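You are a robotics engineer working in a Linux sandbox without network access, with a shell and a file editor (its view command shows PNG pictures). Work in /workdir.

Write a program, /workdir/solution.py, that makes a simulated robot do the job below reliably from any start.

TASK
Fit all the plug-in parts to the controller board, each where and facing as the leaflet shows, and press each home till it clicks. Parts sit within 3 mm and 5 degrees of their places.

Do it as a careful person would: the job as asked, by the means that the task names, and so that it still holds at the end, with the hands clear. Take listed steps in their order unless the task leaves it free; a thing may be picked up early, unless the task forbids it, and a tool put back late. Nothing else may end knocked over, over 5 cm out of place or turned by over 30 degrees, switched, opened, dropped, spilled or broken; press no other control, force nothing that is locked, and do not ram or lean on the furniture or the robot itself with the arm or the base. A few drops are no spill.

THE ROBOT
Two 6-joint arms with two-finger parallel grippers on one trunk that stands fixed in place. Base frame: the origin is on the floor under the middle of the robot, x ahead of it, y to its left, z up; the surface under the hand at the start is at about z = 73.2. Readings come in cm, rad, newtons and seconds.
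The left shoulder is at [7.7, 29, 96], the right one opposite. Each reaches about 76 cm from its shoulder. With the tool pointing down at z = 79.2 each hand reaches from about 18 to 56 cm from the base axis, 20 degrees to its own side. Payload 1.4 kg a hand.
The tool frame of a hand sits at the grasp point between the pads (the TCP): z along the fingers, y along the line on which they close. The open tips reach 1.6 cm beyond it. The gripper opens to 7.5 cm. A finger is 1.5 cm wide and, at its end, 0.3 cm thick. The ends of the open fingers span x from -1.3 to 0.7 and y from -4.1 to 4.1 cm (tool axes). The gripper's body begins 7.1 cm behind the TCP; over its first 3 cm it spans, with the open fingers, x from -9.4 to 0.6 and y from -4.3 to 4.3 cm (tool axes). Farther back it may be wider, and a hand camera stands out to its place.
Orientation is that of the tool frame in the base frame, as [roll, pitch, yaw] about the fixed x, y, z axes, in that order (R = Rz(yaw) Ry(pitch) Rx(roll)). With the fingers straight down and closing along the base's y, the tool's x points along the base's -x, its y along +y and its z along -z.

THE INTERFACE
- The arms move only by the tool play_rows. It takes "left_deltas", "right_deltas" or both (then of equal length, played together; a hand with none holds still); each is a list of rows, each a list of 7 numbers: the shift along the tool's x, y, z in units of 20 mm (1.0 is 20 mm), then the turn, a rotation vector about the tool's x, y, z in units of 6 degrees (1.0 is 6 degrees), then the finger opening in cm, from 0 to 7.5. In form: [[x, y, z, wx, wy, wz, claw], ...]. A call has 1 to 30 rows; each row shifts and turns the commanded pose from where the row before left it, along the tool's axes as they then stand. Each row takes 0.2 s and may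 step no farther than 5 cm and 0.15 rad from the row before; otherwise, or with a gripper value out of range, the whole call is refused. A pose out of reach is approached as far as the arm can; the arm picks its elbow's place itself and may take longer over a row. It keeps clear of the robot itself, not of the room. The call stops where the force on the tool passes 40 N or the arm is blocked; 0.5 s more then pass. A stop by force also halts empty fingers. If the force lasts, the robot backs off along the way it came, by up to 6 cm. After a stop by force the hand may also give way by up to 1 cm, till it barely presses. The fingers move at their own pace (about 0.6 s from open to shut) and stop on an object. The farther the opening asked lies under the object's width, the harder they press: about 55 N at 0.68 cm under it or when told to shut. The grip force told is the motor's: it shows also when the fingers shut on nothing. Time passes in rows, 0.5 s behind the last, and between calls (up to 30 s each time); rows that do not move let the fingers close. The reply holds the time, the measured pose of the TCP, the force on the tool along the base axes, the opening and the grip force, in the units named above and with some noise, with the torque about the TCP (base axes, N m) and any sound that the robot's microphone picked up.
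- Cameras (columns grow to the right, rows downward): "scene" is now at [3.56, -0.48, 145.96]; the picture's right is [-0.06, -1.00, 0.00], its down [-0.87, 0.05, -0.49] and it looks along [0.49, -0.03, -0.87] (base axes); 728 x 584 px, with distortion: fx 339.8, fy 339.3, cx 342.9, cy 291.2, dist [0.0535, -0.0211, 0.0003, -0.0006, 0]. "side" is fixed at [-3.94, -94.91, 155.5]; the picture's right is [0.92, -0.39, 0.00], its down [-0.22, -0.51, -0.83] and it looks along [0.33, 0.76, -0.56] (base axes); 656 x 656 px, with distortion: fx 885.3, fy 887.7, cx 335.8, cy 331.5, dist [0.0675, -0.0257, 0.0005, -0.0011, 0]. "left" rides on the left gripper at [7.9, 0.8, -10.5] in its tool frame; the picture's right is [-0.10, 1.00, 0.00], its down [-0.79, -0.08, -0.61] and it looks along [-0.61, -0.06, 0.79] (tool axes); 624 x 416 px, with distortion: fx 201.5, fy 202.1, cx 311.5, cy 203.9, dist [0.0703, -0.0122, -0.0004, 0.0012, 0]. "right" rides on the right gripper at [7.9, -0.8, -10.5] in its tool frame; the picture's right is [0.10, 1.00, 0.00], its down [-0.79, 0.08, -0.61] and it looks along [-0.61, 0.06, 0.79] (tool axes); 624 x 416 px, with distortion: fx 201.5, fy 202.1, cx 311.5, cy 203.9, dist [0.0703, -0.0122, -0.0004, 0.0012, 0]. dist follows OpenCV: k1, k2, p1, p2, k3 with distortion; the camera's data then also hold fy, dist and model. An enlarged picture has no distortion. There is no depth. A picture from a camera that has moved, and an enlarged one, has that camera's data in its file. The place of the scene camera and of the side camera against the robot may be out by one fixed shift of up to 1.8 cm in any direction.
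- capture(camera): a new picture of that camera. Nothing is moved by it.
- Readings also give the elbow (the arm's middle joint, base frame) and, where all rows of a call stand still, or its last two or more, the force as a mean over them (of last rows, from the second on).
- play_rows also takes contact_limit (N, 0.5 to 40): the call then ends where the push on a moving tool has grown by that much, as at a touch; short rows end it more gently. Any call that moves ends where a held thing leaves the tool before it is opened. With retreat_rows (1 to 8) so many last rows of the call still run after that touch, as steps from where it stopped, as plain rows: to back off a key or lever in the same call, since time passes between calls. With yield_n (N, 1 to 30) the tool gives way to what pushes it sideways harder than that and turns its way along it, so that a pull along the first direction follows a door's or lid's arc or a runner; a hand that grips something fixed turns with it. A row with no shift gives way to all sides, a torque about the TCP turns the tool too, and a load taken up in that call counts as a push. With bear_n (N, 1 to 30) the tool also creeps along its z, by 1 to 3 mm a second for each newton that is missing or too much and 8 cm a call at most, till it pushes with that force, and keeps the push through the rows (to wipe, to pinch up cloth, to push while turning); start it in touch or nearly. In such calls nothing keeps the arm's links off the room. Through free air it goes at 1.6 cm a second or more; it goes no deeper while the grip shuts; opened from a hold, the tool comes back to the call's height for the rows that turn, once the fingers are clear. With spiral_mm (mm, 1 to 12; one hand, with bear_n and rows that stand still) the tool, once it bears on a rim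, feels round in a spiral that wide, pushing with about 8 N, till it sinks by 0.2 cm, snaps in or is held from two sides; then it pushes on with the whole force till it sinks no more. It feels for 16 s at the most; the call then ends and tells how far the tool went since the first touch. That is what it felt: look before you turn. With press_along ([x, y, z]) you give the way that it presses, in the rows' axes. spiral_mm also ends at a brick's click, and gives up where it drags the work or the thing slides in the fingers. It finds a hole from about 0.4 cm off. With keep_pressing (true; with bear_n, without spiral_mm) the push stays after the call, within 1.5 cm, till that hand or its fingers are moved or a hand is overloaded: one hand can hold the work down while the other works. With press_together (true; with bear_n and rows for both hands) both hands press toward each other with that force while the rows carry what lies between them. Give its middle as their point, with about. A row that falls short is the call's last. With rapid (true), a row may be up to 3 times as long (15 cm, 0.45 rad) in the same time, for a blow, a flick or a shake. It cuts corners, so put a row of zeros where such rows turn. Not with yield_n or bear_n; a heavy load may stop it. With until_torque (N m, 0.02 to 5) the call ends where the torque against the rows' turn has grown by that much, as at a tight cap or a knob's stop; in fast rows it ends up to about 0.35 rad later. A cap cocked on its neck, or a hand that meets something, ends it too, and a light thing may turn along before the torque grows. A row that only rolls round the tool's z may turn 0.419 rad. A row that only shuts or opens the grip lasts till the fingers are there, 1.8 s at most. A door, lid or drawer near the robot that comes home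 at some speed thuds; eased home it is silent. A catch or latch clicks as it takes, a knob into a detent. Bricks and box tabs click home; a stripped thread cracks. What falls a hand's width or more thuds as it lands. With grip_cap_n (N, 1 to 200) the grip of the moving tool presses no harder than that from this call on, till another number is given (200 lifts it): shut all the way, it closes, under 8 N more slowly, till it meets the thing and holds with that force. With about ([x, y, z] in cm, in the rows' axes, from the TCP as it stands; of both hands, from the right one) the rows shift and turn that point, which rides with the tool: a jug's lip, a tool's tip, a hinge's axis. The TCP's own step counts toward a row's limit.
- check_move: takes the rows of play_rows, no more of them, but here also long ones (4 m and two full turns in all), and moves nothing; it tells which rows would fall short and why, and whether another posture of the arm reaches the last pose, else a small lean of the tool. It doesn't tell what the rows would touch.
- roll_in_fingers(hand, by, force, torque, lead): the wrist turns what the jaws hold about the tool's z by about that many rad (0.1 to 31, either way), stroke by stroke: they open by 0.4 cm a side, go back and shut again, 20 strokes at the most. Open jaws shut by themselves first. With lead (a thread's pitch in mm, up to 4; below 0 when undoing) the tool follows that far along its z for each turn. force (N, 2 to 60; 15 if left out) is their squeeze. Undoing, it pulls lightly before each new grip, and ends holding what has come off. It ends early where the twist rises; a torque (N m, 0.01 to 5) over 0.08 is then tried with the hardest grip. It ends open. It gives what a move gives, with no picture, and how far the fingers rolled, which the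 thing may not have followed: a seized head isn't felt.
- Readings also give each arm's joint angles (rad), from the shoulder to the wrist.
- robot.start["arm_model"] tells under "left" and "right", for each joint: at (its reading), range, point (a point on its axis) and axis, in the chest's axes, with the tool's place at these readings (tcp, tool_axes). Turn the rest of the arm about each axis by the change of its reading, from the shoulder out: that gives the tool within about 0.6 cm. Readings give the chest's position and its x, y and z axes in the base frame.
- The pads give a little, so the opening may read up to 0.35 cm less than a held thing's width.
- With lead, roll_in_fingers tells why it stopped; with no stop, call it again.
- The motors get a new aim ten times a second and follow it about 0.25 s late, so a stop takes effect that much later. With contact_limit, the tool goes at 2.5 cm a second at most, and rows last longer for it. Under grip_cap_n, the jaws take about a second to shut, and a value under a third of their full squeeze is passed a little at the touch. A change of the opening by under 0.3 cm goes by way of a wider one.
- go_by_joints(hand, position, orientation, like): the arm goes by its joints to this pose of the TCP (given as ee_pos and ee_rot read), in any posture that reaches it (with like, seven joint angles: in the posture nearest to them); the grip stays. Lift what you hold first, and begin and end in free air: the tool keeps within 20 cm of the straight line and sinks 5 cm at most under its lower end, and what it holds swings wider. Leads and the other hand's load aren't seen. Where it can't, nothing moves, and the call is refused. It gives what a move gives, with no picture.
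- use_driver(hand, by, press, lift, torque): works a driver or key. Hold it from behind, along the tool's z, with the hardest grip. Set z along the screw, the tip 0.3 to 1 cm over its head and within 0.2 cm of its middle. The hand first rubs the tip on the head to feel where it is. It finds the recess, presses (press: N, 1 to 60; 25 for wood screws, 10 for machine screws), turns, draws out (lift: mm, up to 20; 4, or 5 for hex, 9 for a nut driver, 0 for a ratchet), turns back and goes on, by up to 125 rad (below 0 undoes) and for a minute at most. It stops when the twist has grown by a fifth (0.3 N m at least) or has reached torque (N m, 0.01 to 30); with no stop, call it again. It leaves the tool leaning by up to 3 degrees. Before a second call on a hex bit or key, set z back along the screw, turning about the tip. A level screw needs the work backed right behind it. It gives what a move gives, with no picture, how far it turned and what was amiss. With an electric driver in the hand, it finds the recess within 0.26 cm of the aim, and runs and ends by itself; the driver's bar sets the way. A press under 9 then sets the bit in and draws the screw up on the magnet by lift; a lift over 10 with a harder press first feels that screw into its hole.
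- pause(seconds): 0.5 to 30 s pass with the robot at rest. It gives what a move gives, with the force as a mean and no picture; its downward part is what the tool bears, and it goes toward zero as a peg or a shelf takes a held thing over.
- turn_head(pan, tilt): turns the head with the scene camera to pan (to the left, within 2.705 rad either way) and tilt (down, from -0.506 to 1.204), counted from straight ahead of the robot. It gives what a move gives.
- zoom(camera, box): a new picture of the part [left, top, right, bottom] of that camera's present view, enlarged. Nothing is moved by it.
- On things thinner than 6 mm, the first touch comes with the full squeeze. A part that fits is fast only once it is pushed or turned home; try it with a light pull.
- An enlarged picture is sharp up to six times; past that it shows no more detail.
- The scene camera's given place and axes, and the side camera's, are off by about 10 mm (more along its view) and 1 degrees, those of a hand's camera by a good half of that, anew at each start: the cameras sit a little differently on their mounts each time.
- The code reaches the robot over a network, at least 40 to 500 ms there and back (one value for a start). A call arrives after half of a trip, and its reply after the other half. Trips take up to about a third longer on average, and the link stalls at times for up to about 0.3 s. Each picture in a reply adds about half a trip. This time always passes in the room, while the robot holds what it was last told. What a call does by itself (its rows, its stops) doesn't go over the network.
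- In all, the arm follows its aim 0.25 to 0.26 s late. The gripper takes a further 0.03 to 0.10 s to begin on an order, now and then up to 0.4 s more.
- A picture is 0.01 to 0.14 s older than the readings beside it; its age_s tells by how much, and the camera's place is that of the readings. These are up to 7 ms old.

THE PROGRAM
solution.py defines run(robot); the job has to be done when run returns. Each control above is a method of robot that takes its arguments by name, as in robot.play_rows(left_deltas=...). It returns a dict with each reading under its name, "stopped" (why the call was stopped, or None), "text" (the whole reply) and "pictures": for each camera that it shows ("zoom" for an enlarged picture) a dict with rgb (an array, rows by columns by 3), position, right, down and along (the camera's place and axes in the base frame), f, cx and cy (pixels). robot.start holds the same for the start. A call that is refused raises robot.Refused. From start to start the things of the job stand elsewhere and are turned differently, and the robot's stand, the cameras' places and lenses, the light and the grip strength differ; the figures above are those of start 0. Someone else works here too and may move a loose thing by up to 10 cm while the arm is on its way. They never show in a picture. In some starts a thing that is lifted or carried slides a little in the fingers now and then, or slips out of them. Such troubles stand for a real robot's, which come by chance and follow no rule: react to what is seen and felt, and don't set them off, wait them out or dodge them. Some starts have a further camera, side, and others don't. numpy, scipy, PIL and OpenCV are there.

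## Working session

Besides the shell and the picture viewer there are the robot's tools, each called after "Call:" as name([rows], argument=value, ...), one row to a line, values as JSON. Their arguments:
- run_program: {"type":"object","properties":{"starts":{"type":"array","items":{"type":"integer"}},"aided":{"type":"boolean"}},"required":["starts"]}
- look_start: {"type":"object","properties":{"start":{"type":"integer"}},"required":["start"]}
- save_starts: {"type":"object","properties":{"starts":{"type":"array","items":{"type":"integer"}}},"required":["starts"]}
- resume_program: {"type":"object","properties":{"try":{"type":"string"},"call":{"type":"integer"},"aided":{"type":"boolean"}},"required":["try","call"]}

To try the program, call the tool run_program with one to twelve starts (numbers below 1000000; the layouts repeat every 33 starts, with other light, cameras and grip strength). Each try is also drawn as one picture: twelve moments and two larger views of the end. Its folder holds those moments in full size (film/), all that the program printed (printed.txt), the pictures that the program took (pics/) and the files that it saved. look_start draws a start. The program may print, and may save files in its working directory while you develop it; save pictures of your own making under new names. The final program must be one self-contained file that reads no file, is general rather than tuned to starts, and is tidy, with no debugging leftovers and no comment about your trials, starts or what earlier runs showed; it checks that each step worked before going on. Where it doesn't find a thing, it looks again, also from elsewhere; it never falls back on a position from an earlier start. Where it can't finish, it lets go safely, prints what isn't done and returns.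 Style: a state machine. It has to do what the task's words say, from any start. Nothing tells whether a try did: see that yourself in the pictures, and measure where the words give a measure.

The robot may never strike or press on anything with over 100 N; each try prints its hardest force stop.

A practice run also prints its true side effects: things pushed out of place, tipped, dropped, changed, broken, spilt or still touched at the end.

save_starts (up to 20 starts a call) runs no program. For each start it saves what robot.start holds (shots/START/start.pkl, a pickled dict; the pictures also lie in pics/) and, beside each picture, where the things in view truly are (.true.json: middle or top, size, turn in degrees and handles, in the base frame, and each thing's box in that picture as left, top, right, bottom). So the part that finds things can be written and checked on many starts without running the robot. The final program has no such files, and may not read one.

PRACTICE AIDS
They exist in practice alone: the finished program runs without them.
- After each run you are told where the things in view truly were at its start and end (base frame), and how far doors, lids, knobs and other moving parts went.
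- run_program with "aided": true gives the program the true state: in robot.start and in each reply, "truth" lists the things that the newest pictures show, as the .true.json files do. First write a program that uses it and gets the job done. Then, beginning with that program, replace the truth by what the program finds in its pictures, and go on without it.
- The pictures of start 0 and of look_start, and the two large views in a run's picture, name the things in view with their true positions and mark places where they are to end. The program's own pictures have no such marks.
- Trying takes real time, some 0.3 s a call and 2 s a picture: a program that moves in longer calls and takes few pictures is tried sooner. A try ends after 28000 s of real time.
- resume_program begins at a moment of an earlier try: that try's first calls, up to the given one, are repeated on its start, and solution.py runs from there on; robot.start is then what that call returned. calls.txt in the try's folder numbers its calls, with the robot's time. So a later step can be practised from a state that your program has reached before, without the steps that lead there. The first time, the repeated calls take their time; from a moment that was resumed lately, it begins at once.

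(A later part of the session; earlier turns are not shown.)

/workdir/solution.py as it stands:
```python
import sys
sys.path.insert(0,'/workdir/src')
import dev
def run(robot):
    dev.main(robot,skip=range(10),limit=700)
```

```bash
cd /workdir; ls; wc -l src/*.py; cat build.py; cat mkdev.sh; cat lg.sh; cat src/dev.py
```

```text
build.py
crop.py
dump.py
f1.py
k1.py
k2.py
k3.py
k4.py
kin_test.py
lg.sh
loc.py
mb.py
mb2.py
mh.py
mkdev.sh
mont.py
mp.py
pics
runs
shots
solution.py
src
start0
stats.py
t1.py
t2.py
t3.py
t4.py
t5.py
t6.py
tmp
view.py
   331 src/arms.py
    89 src/dev.py
    59 src/devlib.py
    18 src/devs.py
    55 src/exp2.py
    46 src/explib.py
   287 src/finder.py
   175 src/geom.py
   500 src/job.py
   245 src/moves.py
   379 src/plan.py
   184 src/scene.py
   241 src/things.py
   305 src/vision.py
  2914 total
"""Concatenates src into one self-contained file: python build.py [out]"""
import sys,re
out=sys.argv[1] if len(sys.argv)>1 else 'solution.py'
parts=[]
for name in 'geom vision things arms scene finder plan moves job'.split():
    text=open('/workdir/src/%s.py'%name).read()
    text=re.sub(r'^from \w+ import \*\n+','',text)
    parts.append(text.strip('\n'))
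open(out,'w').write('\n\n\n'.join(parts)+'\n')
#!/bin/sh
# usage: mkdev.sh "args of dev.main"
cat > /workdir/solution.py <<EOT
import sys
sys.path.insert(0,'/workdir/src')
import dev
def run(robot):
    dev.main(robot,$1)
EOT
#!/bin/sh
# lg.sh RUN from to
awk -v a=${2:-0} -v b=${3:-99999} '/^\[[0-9]+ t/{n=substr($1,2)+0} n>=a&&n<=b' /workdir/runs/$1*/printed.txt | sed "s/,* *\"[a-z]* joints allow a turn about the tool's z of\": \[[^]]*\]//; s/out of reach, approached as far as the arm can//" | grep -v 'extra {}' | grep -v ' choose' | cut -c1-${4:-170}
"""Development wrapper: logs states, plans and looks; may limit the steps."""
import os,sys,time,pickle,traceback
import job,moves
from job import *
np.set_printoptions(precision=2,suppress=True,linewidth=200)
class Spy:
    def __init__(s,r): s.r=r;s.n=0;s.start=r.start;s.Refused=r.Refused;s.t=0;s.real={};s.truth=None
    def __getattr__(s,k):
        f=getattr(s.r,k)
        def g(**a):
            t0=time.time();rep=f(**a);s.n+=1;s.t=rep.get('t',s.t);s.truth=rep.get('truth') or s.truth;s.real[k]=s.real.get(k,0)+time.time()-t0
            if rep.get('stopped') or rep.get('heard'): print('   #%d'%s.n,k,'STOP',str(rep.get('stopped'))[:90],'HEARD',rep.get('heard'))
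            extra=[x for x in rep if x not in KNOWN and not x.startswith(('left_','right_')) and 'times' not in x and 'allow a turn' not in x and 'stopped in' not in x]
            if k=='check_move': print('   #%d check'%s.n,rep['text'][:120])
            elif extra: print('   #%d extra'%s.n,{x:rep[x] for x in extra})
            return rep
        return g
KNOWN={'truth','stops so far','stopped','text','t','chest position','chest axes','head pan, tilt','pictures','taken','heard'}
def gs(g):
    f=int(g.family[0]);ph=(f%48//2)*15;ph-=360*(ph>180)
    return '%s%+d%s tip%s'%('xyz?'[f//48],ph,'-+'[f%2],apply(g.G[0],[-.09,0,1.6]).round(2).tolist())
def ps(p):
    if not np.isfinite(p.cost): return 'NONE'
    return '%.1f %s %s %s'%(p.cost,p.arm.hand[0],gs(p.grasp),p.action)+(' > '+gs(p.taken)+' gap %.2f %.1f'%tuple(gripper_gaps(p.grasp,p.taken,P)[0,0] for P in (TIP_POINTS,BODY_POINTS)) if p.action=='pass' else '')+(' %s'%(p.T[:3,3].round()) if p.action!='fit' else '')
def pe(a,b,c=np.zeros(3)):
    e=pose_error(a,b,c);return '%s %s'%(np.degrees(e[:3]).round(1),e[3:])
LOG=[]
def wrap_fn(owner,name,after,before=None):
    f=getattr(owner,name)
    def g(*a,**k):
        pre=before(*a,**k) if before else None
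        r=f(*a,**k);after(r,pre,*a,**k);return r
    g.__name__=name;setattr(owner,name,g)
def main(robot,skip=(),clear=True,only_clear=False,limit=2400):
    cv2.setNumThreads(1)
    spy=Spy(robot);J=Job(spy);J.given_up=set(skip);t0=time.time();c0=time.process_time()
    if not clear:
        for p in J.loose: p.moves=6
    def look(r,pre,arm,*a,**k):
        r.n=spy.n;LOG.append(dict(n=spy.n,hand=arm.hand,camera=arm.camera(),mount=arm.camera_on_tool(),width=arm.width,gains=arm.gains,state=J.now,kind=J.part and J.part.kind.name,T=J.part and J.part.T,C=J.hold and J.hold.C,grasp=J.hold and J.hold.grasp,seen=J.seen,seat=J.plan and J.plan.T,fitted=list(J.fitted),others=[(p.kind.name,p.T) for p in J.others(J.part)]))
    wrap_fn(Arm,'look',look)
    def see(r,pre,h,p): print('   #%d hold %.2f w%.2f'%(spy.n,h.support,h.arm.width),pe(h.arm.camera_on_tool()@h.C,h.arm.camera_on_tool()@pre,h.grasp.contact[0]));LOG[-1]['C2']=h.C
    wrap_fn(Hold,'see',see,lambda h,p:h.C)
    def loc(r,pre,arm,part,*a): print('   #%d locate %.2f'%(spy.n,part.score),None if r is None else pe(r,part.T,part.model.centre));LOG[-1]['found']=r
    wrap_fn(job,'locate',loc)
    def bd(r,pre,m,p,C,place,reach): print('   #%d board %.2f'%(spy.n,r.support),pe(r.T,C,place));LOG[-1]['board']=r.T
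    wrap_fn(job,'board_in',bd)
    def force(arm): return np.array(arm.reply.get(arm.hand+'_mean force',arm.reply[arm.hand+'_force'])).round()
    shift=[np.zeros(3)]
    def true_off(mid):
        if not spy.truth: return ''
        t=min(spy.truth,key=lambda t:np.linalg.norm(np.array(t['centre'])-mid));return np.array(t['centre']),t
    def ps_in(r,pre,p,C,h,reach): print('   #%d passed %.2f'%(spy.n,r.support),pe(r.T,C,h.part.model.centre));LOG[-1]['got']=r.T
    wrap_fn(job,'passed_in',ps_in)
    def off(p,*a,**k):
        h=J.hold;r=inv(J.seen)@h.T;raw=inv(J.seen)@h.arm.camera()@h.C;tr='';m=J.part.model.centre
        if spy.truth:
            c,t=true_off(apply(h.T,m));d=apply(inv(J.plan.T),c+shift[0])-apply(raw,m);way=inv(J.seen)[:3,:3]@h.arm.camera()[:3,:3]@h.sight_line
            tr='true-raw %s e~%.2f'%(d,d[2]/way[2])
        print('      off' if p is None else '      TOUCH %.2f'%p,r[:3,3]-[0,0,J.part.kind.depth],np.degrees(rotvec(r)).round(1),'F',force(h.arm),'e %.2f'%h.error,tr)
    wrap_fn(Job,'sight',lambda r,pre,J,reach:(reach>.5) and off(None));wrap_fn(Hold,'touches',off)
    wrap_fn(Job,'plan_pick',lambda r,pre,*a:print('   plan',ps(r)))
    wrap_fn(Planner,'carry_on',lambda r,pre,*a:print('   next',ps(r)))
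    wrap_fn(Arm,'reach',lambda r,pre,arm,goal,within=np.inf,**k:within<9 and print('   reach %d calls'%(spy.n-pre),(inv(goal)@arm.tool)[:3,3]),lambda *a,**k:spy.n)
    wrap_fn(Arm,'creep',lambda r,pre,*a:a[2]>3 and print('   creep',r,spy.n-pre),lambda *a:spy.n)
    wrap_fn(Arm,'find_fingers',lambda r,pre,*a:print('   fingers',r))
    wrap_fn(Calibration,'add',lambda r,pre,c,arm,p,got:print('   #%d cal %.2f'%(spy.n,got.support),pre),lambda c,arm,p,got:pe(got.T,inv(arm.camera())@c.board,BOARD.centre))
    def pushed(r,pre,arm,q,point,F,*a):
        if J.now=='loosen': print('   stroke',apply(inv(J.bench.board.T),arm.tool@[0,0,1.2,1]if 0 else apply(arm.tool,[0,0,1.2])),'yaw %.0f'%np.degrees(np.arctan2(arm.tool[1,1],arm.tool[0,1])),'w',arm.width,'tq',arm.reply[arm.hand+'_wrist_torque'][2])
        if J.now=='press': print('   push',F[2],force(arm),'z %.2f'%arm.tool[2,3],arm.sounds)
    wrap_fn(Arm,'push',pushed)
    state=J.begin
    try:
        while state is not None and spy.t<limit:
            J.now=state.__name__
            if J.now=='approach' and only_clear and J.due: break
            print('[%d t%.0f r%.0f] %s'%(spy.n,spy.t,time.time()-t0,J.now),J.part.kind.name if J.part and J.now!='choose' else '')
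            try: state=state()
            except Trouble as e: print('TROUBLE',e);TR.append('%d:%s'%(spy.n,e));state=J.recover
            if J.now=='calibrate' and 'truth' in robot.start:
                import json;n=int(os.getcwd().split('start')[-1]);c=[t for t in json.load(open('/workdir/shots/%d/pics/000_scene.true.json'%(n%33)))['things'] if 'card' in t['name']][0]['centre']
                shift[0]=J.bench.board.T[:3,3]-[c[0]-7.3,c[1]-29,75.26];print('   frame',shift[0],np.degrees(np.arctan2(J.bench.board.T[1,0],J.bench.board.T[0,0])))
            if J.now=='find_parts' and spy.n<45:
                for p in J.loose: print('   ',p.kind.name,None if p.T is None else '%s tilt %.0f yaw %.0f score %.2f'%(p.middle.round(1),np.degrees(np.arccos(np.clip(p.T[2,2],-1,1))),np.degrees(np.arctan2(p.T[1,0],p.T[0,0])),p.score))
    except Exception: traceback.print_exc(file=sys.stdout)
    if J.bench: J.bench.view=None
    pickle.dump(dict(log=LOG,bench=J.bench,errors=[a.errors for a in J.arms]),open('log.pkl','wb'))
    print('\n'*3+'real %.0f cpu %.0f sim %.0f calls %d'%(time.time()-t0,time.process_time()-c0,spy.t,spy.n),{k:round(v) for k,v in spy.real.items()},'fitted',sorted(J.fitted),TR)
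TR=[]
```

```bash
cd /workdir; cat src/job.py
```

```text
from moves import *

# ---------------------------------------------------------------- the job's states

class Job:
    """Each state does one step, checks it and gives the next state."""

    TRIES = 10

    def __init__(self, robot):
        self.robot = robot
        self.arms = [Arm(robot, hand) for hand in SIDE]
        self.loose = [Part(KINDS[name]) for _, name, _ in STEPS]
        self.fitted, self.given_up = {}, set()
        self.tries = [0] * len(STEPS)
        self.bench = self.calibration = self.board_model = self.head_view = None
        self.step = self.part = self.due = self.planner = self.plan = self.hold = self.seen = None

    def run(self):
        state = self.begin
        while state is not None:
            try:
                state = state()
            except Trouble as trouble:
                print("Trying again:", trouble)
                state = self.recover

    # ------------------------------------------------------------ helpers

    def other(self, arm):
        return self.arms[arm is self.arms[0]]

    def others(self, part):
        return [p for p in self.loose + list(self.fitted.values()) if p is not part and p.T is not None]

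    def seats(self, step):
        seat = self.bench.board.T @ pose(None, STEPS[step][2])
        return [seat, seat @ pose(rz(math.pi))][:1 + KINDS[STEPS[step][1]].reversible]

    def step_of(self, part):
        """The first open step for a part's kind."""
        return next(k for k, step in enumerate(STEPS) if step[1] == part.kind.name and k not in self.fitted)

    def planner_for(self, part, due, without=None):
        others = [p for p in self.others(part) if p is not without]
        return Planner(self.arms, self.bench, part, others, self.seats(self.step_of(part)), due)

    def travel(self, arm, goal, **options):
        held = self.hold if self.hold is not None and self.hold.arm is arm else None
        relief = self.bench.relief.with_things(self.others(self.hold and self.hold.part))
        if held:
            options["load"] = held.load
        travel(arm, self.other(arm), relief, self.bench.table, goal, pace=1.2 if held else 1.8, **options)

    def parked(self, arm):
        return np.abs(arm.joints - PARK).max() < 0.2

    def park(self, arm):
        if not self.parked(arm):
            self.travel(arm, forward(arm.hand, PARK), rest=0)
        if arm.adrift:
            arm.jump(PARK)

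    def over_board(self, part, margin):
        P = apply(inv(self.bench.board.T) @ part.T, part.model.points(*part.model.edge_points(0.5)[:2]))
        return bool(np.all(np.abs(P[:, :2]) < BOARD.hi[0, :2] + margin, axis=1).any())

    def stuck(self, part):
        """Whether a part reaches both over and under the board."""
        heights = apply(part.T, part.model.corners)[:, 2] - self.bench.board.T[2, 3]
        return self.over_board(part, 0.1) and heights.min() < -0.5 and heights.max() > 0

    def rested(self, part, T):
        """A pose as a hand sees it, brought to the height of what the part lies on."""
        corners = apply(T, part.model.corners)
        gap = (corners[:, 2] - self.bench.relief.at(corners)).min()
        return shifted(T, -UP * gap) if abs(gap) < 0.55 else T

    def check_hold(self):
        hold, model = self.hold, self.part.model
        if not hold.see(hold.arm.look(apply(hold.T, model.centre), zoom_for(model, 15))):
            raise Trouble("the %s isn't in the fingers as it should be" % self.part.kind.name)

    def survey(self):
        """Take the head camera's enlarged picture of the bench and find the board in it."""
        for pan, tilt in ((0.0, 1.05), (0.0, 0.95), (0.25, 1.1), (-0.25, 1.1)):
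            self.robot.turn_head(pan=pan, tilt=tilt)
            lens, tiles = self.robot.start["pictures"]["scene"], []
            half = np.array(lens["rgb"].shape[1::-1]) / SURVEY_F / 2
            for middle in itertools.product((-0.6, -0.19, 0.22, 0.63), (-0.135, 0.2)):
                frame = np.concatenate([middle - half, middle + half]) * lens["f"] + [lens["cx"], lens["cy"]] * 2
                tiles.append(Picture.of(self.robot.zoom(camera="scene", box=frame.round().astype(int).tolist())["pictures"]["zoom"]))
            picture = stitch(tiles)
            board = find_board(picture) if self.head_view is None else self.board_again(picture)
            if board.support > 0.4:
                if self.head_view is None:
                    self.gains = white_gains(picture, board.T)
                picture.balance(self.gains)
                self.head_view = picture, board.T
                return True
        return False

    def board_again(self, picture):
        earlier, C = self.head_view
        return find_near(self.board_model, picture, inv(picture.T) @ earlier.T @ C, 12, prior=information(0.01, 0.5), pixels=4.0)

    # ------------------------------------------------------------ getting ready

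    def begin(self):
        for arm in self.arms:
            arm.jump(PARK)
        if not self.survey():
            print("The board is not to be seen.")
            return self.finish
        picture, C = self.head_view
        T = picture.T @ C
        board = pose(rz(math.atan2(T[1, 0], T[0, 0])), (*T[:2, 3], TABLE_GUESS + BOARD_HEIGHT))
        self.bench, self.board_model = Bench(picture, board @ inv(C), board), BOARD
        self.calibration = Calibration(self.arms, board)
        return self.calibrate

    def calibrate(self):
        """Learn each arm's errors from views of the board."""
        for arm in self.arms:
            good, gains = 0, []
            for k, view in enumerate(views_of(arm, self.bench.relief, self.bench.board.T[:3, 3], 27)):
                self.travel(arm, view, rest=2)
                picture = arm.look(None, 2.4)
                if k == 0:
                    arm.find_fingers([picture])
                    arm.add_fingers(picture)
                turns = (0,) if good > 1 else (0, -0.06, 0.06, -0.12, 0.12)
                got = find_near(BOARD, picture, inv(arm.camera()) @ self.calibration.board, 30 if good > 1 else 90, turns)
                if got.support > 0.5:
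                    self.calibration.add(arm, picture, got)
                    gains.append(white_gains(picture, got.T))
                    good += 1
                if good == 4:
                    break
            arm.gains = np.median([g for g in gains if g is not None] or [1.0], axis=0)
            self.park(arm)
        self.calibration.fix_board()
        picture, C = self.head_view
        self.bench = Bench(picture, self.calibration.board @ inv(C), self.calibration.board)
        return self.find_parts

    def look_around(self):
        for arm in self.arms:
            self.park(arm)
        self.survey()
        return self.find_parts

    def find_parts(self):
        """Keep the loose parts that still lie where they were, and search for the others."""
        picture, C = self.head_view
        sweep = Sweep(picture, self.bench.board.T @ inv(C), self.bench, list(self.fitted.values()), 85.0)
        for part in self.loose:
            if part.T is not None and not sweep.confirm(part):
                part.T = None
        sweep.find([part for part in self.loose if part.T is None])
        return self.choose

    def search(self):
        """Look over the bench from close by for a part that the head's camera hasn't found."""
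        self.tries[self.step] += 2
        part = next(p for p in self.loose if p.kind.name == STEPS[self.step][1])
        board, table = self.bench.board.T, self.bench.table
        places = [np.array([x, y, table]) for x, y in grid((26, board[1, 3] - 40), (63, board[1, 3] + 41), 18).reshape(-1, 2)]
        last = part.ghosts[-1] if part.ghosts else self.bench.foams[0].middle if self.bench.foams else board[:3, 3]
        while places:
            place = places.pop(int(np.argmin([np.linalg.norm(p - last) for p in places])))
            arm = self.arms[int(place[1] < 0)]
            for view in views_of(arm, self.bench.relief, place, 24)[:1]:
                self.park(self.other(arm))
                self.travel(arm, view, claw=7.5, rest=2)
                sweep = Sweep(arm.look(place, 2.4), arm.camera(), self.bench, self.others(part), 26.0)
                if not sweep.find([part]) and part.score > Sweep.SURE:
                    return self.choose
                part.T = None
        part.ghosts = part.ghosts[-1:]
        return self.look_around

    # ------------------------------------------------------------ choosing

    def choose(self):
        """First clear the board of loose parts, then take the leaflet's next step."""
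        open_steps = [k for k in range(len(STEPS)) if k not in self.fitted and k not in self.given_up]
        if not open_steps:
            return self.finish
        self.step = open_steps[0]
        name, kind, _ = STEPS[self.step]
        if self.tries[self.step] >= self.TRIES:
            self.given_up.add(self.step)
            return self.choose
        placed = [part for part in self.loose if part.T is not None]
        in_the_way = [part for part in placed if self.over_board(part, 0.5) and part.moves < 6]
        if in_the_way:
            self.part, self.due = max(in_the_way, key=lambda p: p.middle[2] - 9 * self.stuck(p) - 3 * p.moves), False
            self.part.moves += 1
            return self.approach
        parts = [part for part in placed if part.kind.name == kind]
        if not parts:
            return self.search
        self.part, self.due = min(parts, key=lambda p: self.planner_for(p, True).pick_up().cost), True
        return self.approach

    def plan_pick(self, ready=None):
        """The plan for the chosen part, liking the arm that is ready; if there is none, one for the part in its way."""
        def bias(arm, grasps):
            tools, costs = self.part.T @ grasps.G, 0.0
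            if self.stuck(self.part):
                off_centre = np.linalg.norm(apply(self.part.T, grasps.contact)[:, :2] - self.part.middle[:2], axis=1)
                costs = 8 * (1 + tools[:, 2, 2]) + 2 * off_centre + 2 * grasps.cost + 3 * (np.abs(arm.solve(tools)[:, 5]) > 1.6)
            return costs + 1.5 * (ready is not None) * ((arm is not ready) | ~alike(tools, back(arm.tool, -BACK_OFF)))

        self.planner = self.planner_for(self.part, self.due)
        plan = self.planner.pick_up(bias)
        if plan.cost < np.inf:
            return plan
        near = [p for p in self.others(self.part) if p in self.loose and p.moves < 6]
        for blocker in sorted(near, key=lambda p: np.linalg.norm(p.middle - self.part.middle) - p.model.radius):
            if self.planner_for(self.part, self.due, blocker).pick_up().cost < np.inf:
                planner = self.planner_for(blocker, False)
                plan = planner.pick_up()
                if plan.cost < np.inf:
                    self.part, self.due, self.planner = blocker, False, planner
                    blocker.moves += 1
                    return plan
        return self.planner.snatch()

    # ------------------------------------------------------------ picking up

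    def approach(self):
        """Bring a hand before the part and look at it from there, till the grasp suits what is seen."""
        self.plan = self.plan_pick()
        for _ in range(4):
            if self.plan.cost == np.inf:
                raise Trouble("no way to pick up the " + self.part.kind.name)
            part, arm, grasp = self.part, self.plan.arm, self.plan.grasp
            self.park(self.other(arm))
            self.travel(arm, back(part.T @ grasp.G[0], BACK_OFF), claw=min(grasp.width[0] + 1.3, 7.5), rest=2)
            self.seen = locate(arm, part, self.bench, self.others(part))
            if self.seen is None:
                part.ghosts.append(part.middle)
                part.T = self.plan = None
                raise Trouble("the %s isn't where it was" % part.kind.name)
            sight = unit(apply(self.seen, part.model.centre) - arm.camera()[:3, 3])
            self.seen = shifted(self.seen, 0.5 * sight * (self.seen - self.rested(part, self.seen))[2, 3] / max(-sight[2], 0.7))
            part.T, part.ghosts = self.rested(part, self.seen), []
            self.plan = self.plan_pick(arm)
            if self.part is part and self.plan.arm is arm and alike(part.T @ self.plan.grasp.G, back(arm.tool, -BACK_OFF))[0]:
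                return self.grasp
        raise Trouble("no steady view of the " + self.part.kind.name)

    def grasp(self):
        part, arm, grasp, relief = self.part, self.plan.arm, self.plan.grasp, self.planner.relief
        planned, tool = part.T @ grasp.G[0], self.seen @ grasp.G[0]
        claw = opening_for(relief, planned, grasp.width[0])
        depth = TIP - apply(inv(grasp.G[0]), grasp.contact[0])[2]
        arm.reach(back(tool, 2 * depth + 0.6), 0.12 if claw < grasp.width[0] + 0.9 else 0.3, claw=claw)
        floor = clearance(relief, planned[None], claw, TIP_POINTS, 0.0)[0]
        touch_floor = floor < 0.16 and depth < 0.25
        arm.reach(shifted(tool, -UP * 0.3 * touch_floor), 0.6 if touch_floor else 0.15, pace=0.5)
        arm.grip(0.0, 4)
        if not (arm.holds(grasp.width[0]) or self.plan.action == "drop" and arm.width > 0.05):
            raise Trouble("the fingers missed the " + part.kind.name)
        self.hold = Hold(arm, part, grasp, self.seen)
        return self.loosen if self.stuck(part) else self.lift

    def lift(self):
        arm = self.hold.arm
        start = arm.tool
        if self.plan.action == "drop" and self.over_board(self.part, 0.3) and self.part.middle[2] < self.bench.board.T[2, 3]:
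            board = self.bench.board.T
            beyond = apply(inv(board), self.part.middle)[:2]
            k = int(np.argmax(np.abs(beyond) - BOARD.hi[0, :2]))
            arm.reach(shifted(start, 1.2 * np.sign(beyond[k]) * board[:3, k] + 0.3 * UP), pace=0.4)
        arm.reach(shifted(arm.tool, 3.5 * UP), pace=0.6)
        if arm.tool[2, 3] < start[2, 3] + 1.2:
            if self.over_board(self.part, 0.5):
                return self.loosen
            raise Trouble("the %s doesn't come up" % self.part.kind.name)
        return self.put_down if self.plan.action == "drop" else self.inspect

    def loosen(self):
        """Walk a part that is stuck in the board out over its edge, twisting it to and fro under a push."""
        arm, board = self.hold.arm, self.bench.board.T
        way = WayOut(self.planner.relief, board, np.linalg.norm(self.part.model.high[:2]))
        tool, contact = arm.tool, apply(inv(self.hold.G), self.hold.grasp.contact[0])
        start = apply(tool, contact)
        for stroke in range(70):
            here = apply(arm.tool, contact)
            if here[2] > start[2] + 0.7:
                arm.reach(shifted(arm.tool, 2.5 * UP), pace=0.6)
                return self.inspect
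            if arm.width < 0.6 * self.hold.width:
                break
            twisted = turned(tool, UP * 0.33 * (-1) ** stroke, start)
            q = arm.solve(shifted(twisted, (*(here - start)[:2], 0)))
            heading = board[:3, :3] @ way.heading(apply(inv(board), here))
            near_edge = (np.abs(apply(inv(board), here)[:2]) - BOARD.hi[0, :2]).max() > 0
            arm.push(q, here, 7 * heading + 8 * UP if near_edge else 12 * heading)
        self.part.T = self.hold.T
        self.hold = None
        raise Trouble("the %s is still stuck" % self.part.kind.name)

    def inspect(self):
        """See how the part lies in the fingers."""
        self.check_hold()
        return self.decide

    def decide(self):
        hold = self.hold
        self.plan = self.planner.carry_on(hold.arm, hold.grasp.at(hold.G), hold.lay)
        if self.plan.cost == np.inf:
            raise Trouble("no way on with the " + self.part.kind.name)
        return {"fit": self.align, "put": self.put_down, "pass": self.meet}[self.plan.action]

    # ------------------------------------------------------------ putting down and passing on

    def put_down(self):
        hold, arm = self.hold, self.hold.arm
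        tool = self.plan.T @ hold.G
        self.travel(arm, shifted(tool, 2 * UP))
        if arm.width < 0.25 * hold.width:
            raise Trouble("the %s has slipped" % self.part.kind.name)
        arm.reach(shifted(tool, -0.3 * UP), pace=0.35)
        self.part.T = self.rested(self.part, hold.T)
        self.let_go(arm, opening_for(self.planner.relief, tool, hold.width + 0.1))
        self.tries[self.step] += 0.5 * self.due
        return self.choose

    def let_go(self, arm, claw):
        arm.play([arm.aim] * 4, np.linspace(arm.width + 0.35, claw, 4))
        self.hold = None
        arm.reach(back(arm.tool, 1.5), pace=0.4, rest=0)
        arm.reach(back(arm.tool, BACK_OFF - 1.5))

    def meet(self):
        """Hold the part out and bring the other hand before it."""
        hold, giver, taker, taken = self.hold, self.plan.arm, self.plan.taker, self.plan.taken
        self.travel(giver, self.plan.T @ hold.G)
        self.check_hold()
        self.seen = hold.T
        if not taker.allows([taker.solve(back(self.seen @ taken.G[0], distance)) for distance in (10, BACK_OFF, 2, -0.6)]):
            return self.meet_otherwise
        self.travel(taker, back(self.seen @ taken.G[0], BACK_OFF), claw=min(taken.width[0] + TAKER_SPARE, 7.5), rest=2)
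        return self.take

    def meet_otherwise(self):
        self.part.failures.append((self.plan.grasp.family[0], self.plan.taken.family[0]))
        self.park(self.plan.taker)
        self.tries[self.step] += 0.3
        if self.tries[self.step] >= self.TRIES:
            raise Trouble("the hands don't get together")
        return self.decide

    def take(self):
        """Close in on the part by sight and grip it. Its distance is seen least well, so a further try varies that."""
        hold, taker, taken, model = self.hold, self.plan.taker, self.plan.taken, self.part.model
        depth, claw = TIP - apply(inv(taken.G[0]), taken.contact[0])[2], taker.claw
        for farther in (-0.1, -0.4, 0.2):
            for reach, distance in ((1.2, 2 * depth + 0.7), (0.4, 0.0)):
                picture = taker.look(apply(self.seen, model.centre), zoom_for(model, 17))
                got = passed_in(picture, inv(taker.camera()) @ self.seen, hold, reach)
                if got.support < 0.33:
                    break
                self.seen = taker.camera() @ shifted(got.T, farther * unit(apply(got.T, model.centre)))
                taker.reach(back(self.seen @ taken.G[0], distance), 0.15, pace=0.5)
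            miss = apply(taker.tool, (0, 0, TIP)) - apply(self.seen @ taken.G[0], (0, 0, TIP))
            if got.support >= 0.33 and np.linalg.norm(miss) < 0.4:
                taker.grip(0.0, 4)
                if taker.holds(taken.width[0]):
                    return self.hand_over
                taker.grip(claw)
            taker.reach(back(self.seen @ taken.G[0], 3.0), pace=0.6)
            self.check_hold()
        return self.meet_otherwise

    def hand_over(self):
        hold, giver = self.hold, self.plan.arm
        passed = Hold(self.plan.taker, self.part, self.plan.taken, self.seen)
        passed.lay = hold.lay
        self.let_go(giver, hold.width + GIVER_SPARE + 0.1)
        self.hold = passed
        self.park(giver)
        return self.inspect

    # ------------------------------------------------------------ fitting

    def sight(self, reach):
        """Look at the held part and the board together, and note the pose of the part's seat as this arm sees it."""
        hold, arm, model = self.hold, self.hold.arm, self.part.model
        picture = arm.look((apply(hold.T, model.centre) + 2 * self.plan.T[:3, 3]) / 3, zoom_for(model, 16))
        if not hold.see(picture):
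            raise Trouble("the %s has slipped" % self.part.kind.name)
        C = inv(arm.camera()) @ self.seen @ inv(self.plan.T) @ self.bench.board.T
        got = board_in(self.board_model, picture, C, apply(inv(self.bench.board.T), self.plan.T[:3, 3]), reach)
        if got.support < 0.3:
            raise Trouble("the board is hidden")
        self.seen = arm.camera() @ got.T @ inv(self.bench.board.T) @ self.plan.T

    def align(self):
        hold, arm, kind = self.hold, self.hold.arm, self.part.kind
        self.seen = self.plan.T
        self.travel(arm, self.seen @ pose(None, UP * (kind.depth + 1.8)) @ hold.G, rest=2)
        self.sight(0.8)
        return self.set_on

    def set_on(self):
        """Set the pins lightly on the socket, again and again till the picture shows them in its mouth."""
        hold, arm, kind = self.hold, self.hold.arm, self.part.kind
        for attempt in range(10):
            rim, arm.sounds = self.seen @ pose(None, UP * kind.depth), ""
            arm.reach(shifted(rim, 0.5 * UP) @ hold.G, 0.35, pace=0.5)
            self.q = land(hold, rim)
            arm.push(self.q, hold.T[:3, 3], -7 * UP)
            self.sight(0.4)
            if hold.touches(self.seen @ pose(None, UP * kind.depth)) > 0.55 or "snap" in arm.sounds:
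                return self.press
            arm.reach(shifted(arm.tool, 1.0 * UP), pace=0.6, rest=0)
        raise Trouble("the %s doesn't find its socket" % kind.name)

    def press(self):
        """Press harder and harder till it clicks; the hardest only on a part that goes in."""
        hold, arm = self.hold, self.hold.arm
        start = arm.tool[2, 3]
        for force in (14, 19, 24, 29, 34, 38):
            if "snap" in arm.sounds or arm.reply["stopped"] or force > 30 and arm.tool[2, 3] > start - 0.3 and not self.tries[self.step]:
                break
            arm.push(self.q, hold.T[:3, 3], -force * UP)
        arm.push(arm.joints, hold.T[:3, 3], -1 * UP, 1)
        if "snap" in arm.sounds:
            self.let_go(arm, opening_for(self.planner.relief, self.plan.T @ hold.G, hold.width + 0.1))
            return self.verify
        hold.weigh(1 - 0.9 * hold.centred)
        self.tries[self.step] += 1
        if self.tries[self.step] >= self.TRIES:
            raise Trouble("the %s doesn't click" % self.part.kind.name)
        arm.reach(shifted(arm.tool, 1.5 * UP), pace=0.6)
        self.sight(0.4)
        return self.set_on

    def verify(self):
        """See that the part stays home with the fingers off it."""
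        part, arm = self.part, self.plan.arm
        picture = arm.look(self.plan.T[:3, 3], zoom_for(part.model, 19))
        C = inv(arm.camera()) @ self.seen
        got = find_near(part.model, picture, C, 12, prior=information(0.03, 0.15))
        picture.blockers.append((part.model, got.T))
        place = apply(inv(self.bench.board.T), self.plan.T[:3, 3])
        board = board_in(self.board_model, picture, C @ inv(self.plan.T) @ self.bench.board.T, place, 0.3)
        off = inv(self.plan.T) @ self.bench.board.T @ inv(board.T) @ got.T
        part.T = self.plan.T @ off
        if got.support < 0.33 or np.linalg.norm(apply(off, part.kind.feet) - part.kind.feet, axis=1).max() > 0.42:
            raise Trouble("the %s isn't home" % part.kind.name)
        part.T = self.plan.T
        self.loose.remove(part)
        self.fitted[self.step] = part
        self.board_model = board_with([STEPS[k] for k in self.fitted])
        print("Fitted the %s (%s)." % (part.kind.name, STEPS[self.step][0]))
        return self.choose

    # ------------------------------------------------------------ trouble, and the end

    def recover(self):
        """Set down what is held, get the hands clear and look afresh."""
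        self.tries[self.step] += 1
        if self.plan is not None and self.plan.arm is not None:
            self.part.failures.append((self.plan.arm, self.plan.grasp.family[0]))
        if self.hold is not None and self.hold.arm.width < 0.05:
            self.hold = self.part.T = None
        for arm in self.arms:
            if not self.parked(arm) and (self.hold is None or self.hold.arm is not arm):
                arm.grip(min(max(arm.claw, arm.width + 0.7), 7.5))
                arm.reach(back(arm.tool, 3.5), pace=0.6)
                self.park(arm)
        if self.hold is not None:
            hold, arm = self.hold, self.hold.arm
            arm.reach(shifted(arm.tool, 2.5 * UP))
            self.plan = self.planner.set_down(arm, hold.grasp.at(hold.G))
            if self.plan.cost < np.inf:
                self.put_down()
            else:
                self.let_go(arm, min(hold.width + 1.5, 7.5))
            self.part.T = None
        self.plan = None
        return self.look_around

    def finish(self):
        if self.bench is not None:
            for arm in self.arms:
                self.park(arm)
        for k, (name, kind, _) in enumerate(STEPS):
            if k not in self.fitted:
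                print("Not done: the %s (%s)." % (kind, name))


def run(robot):
    Job(robot).run()
```

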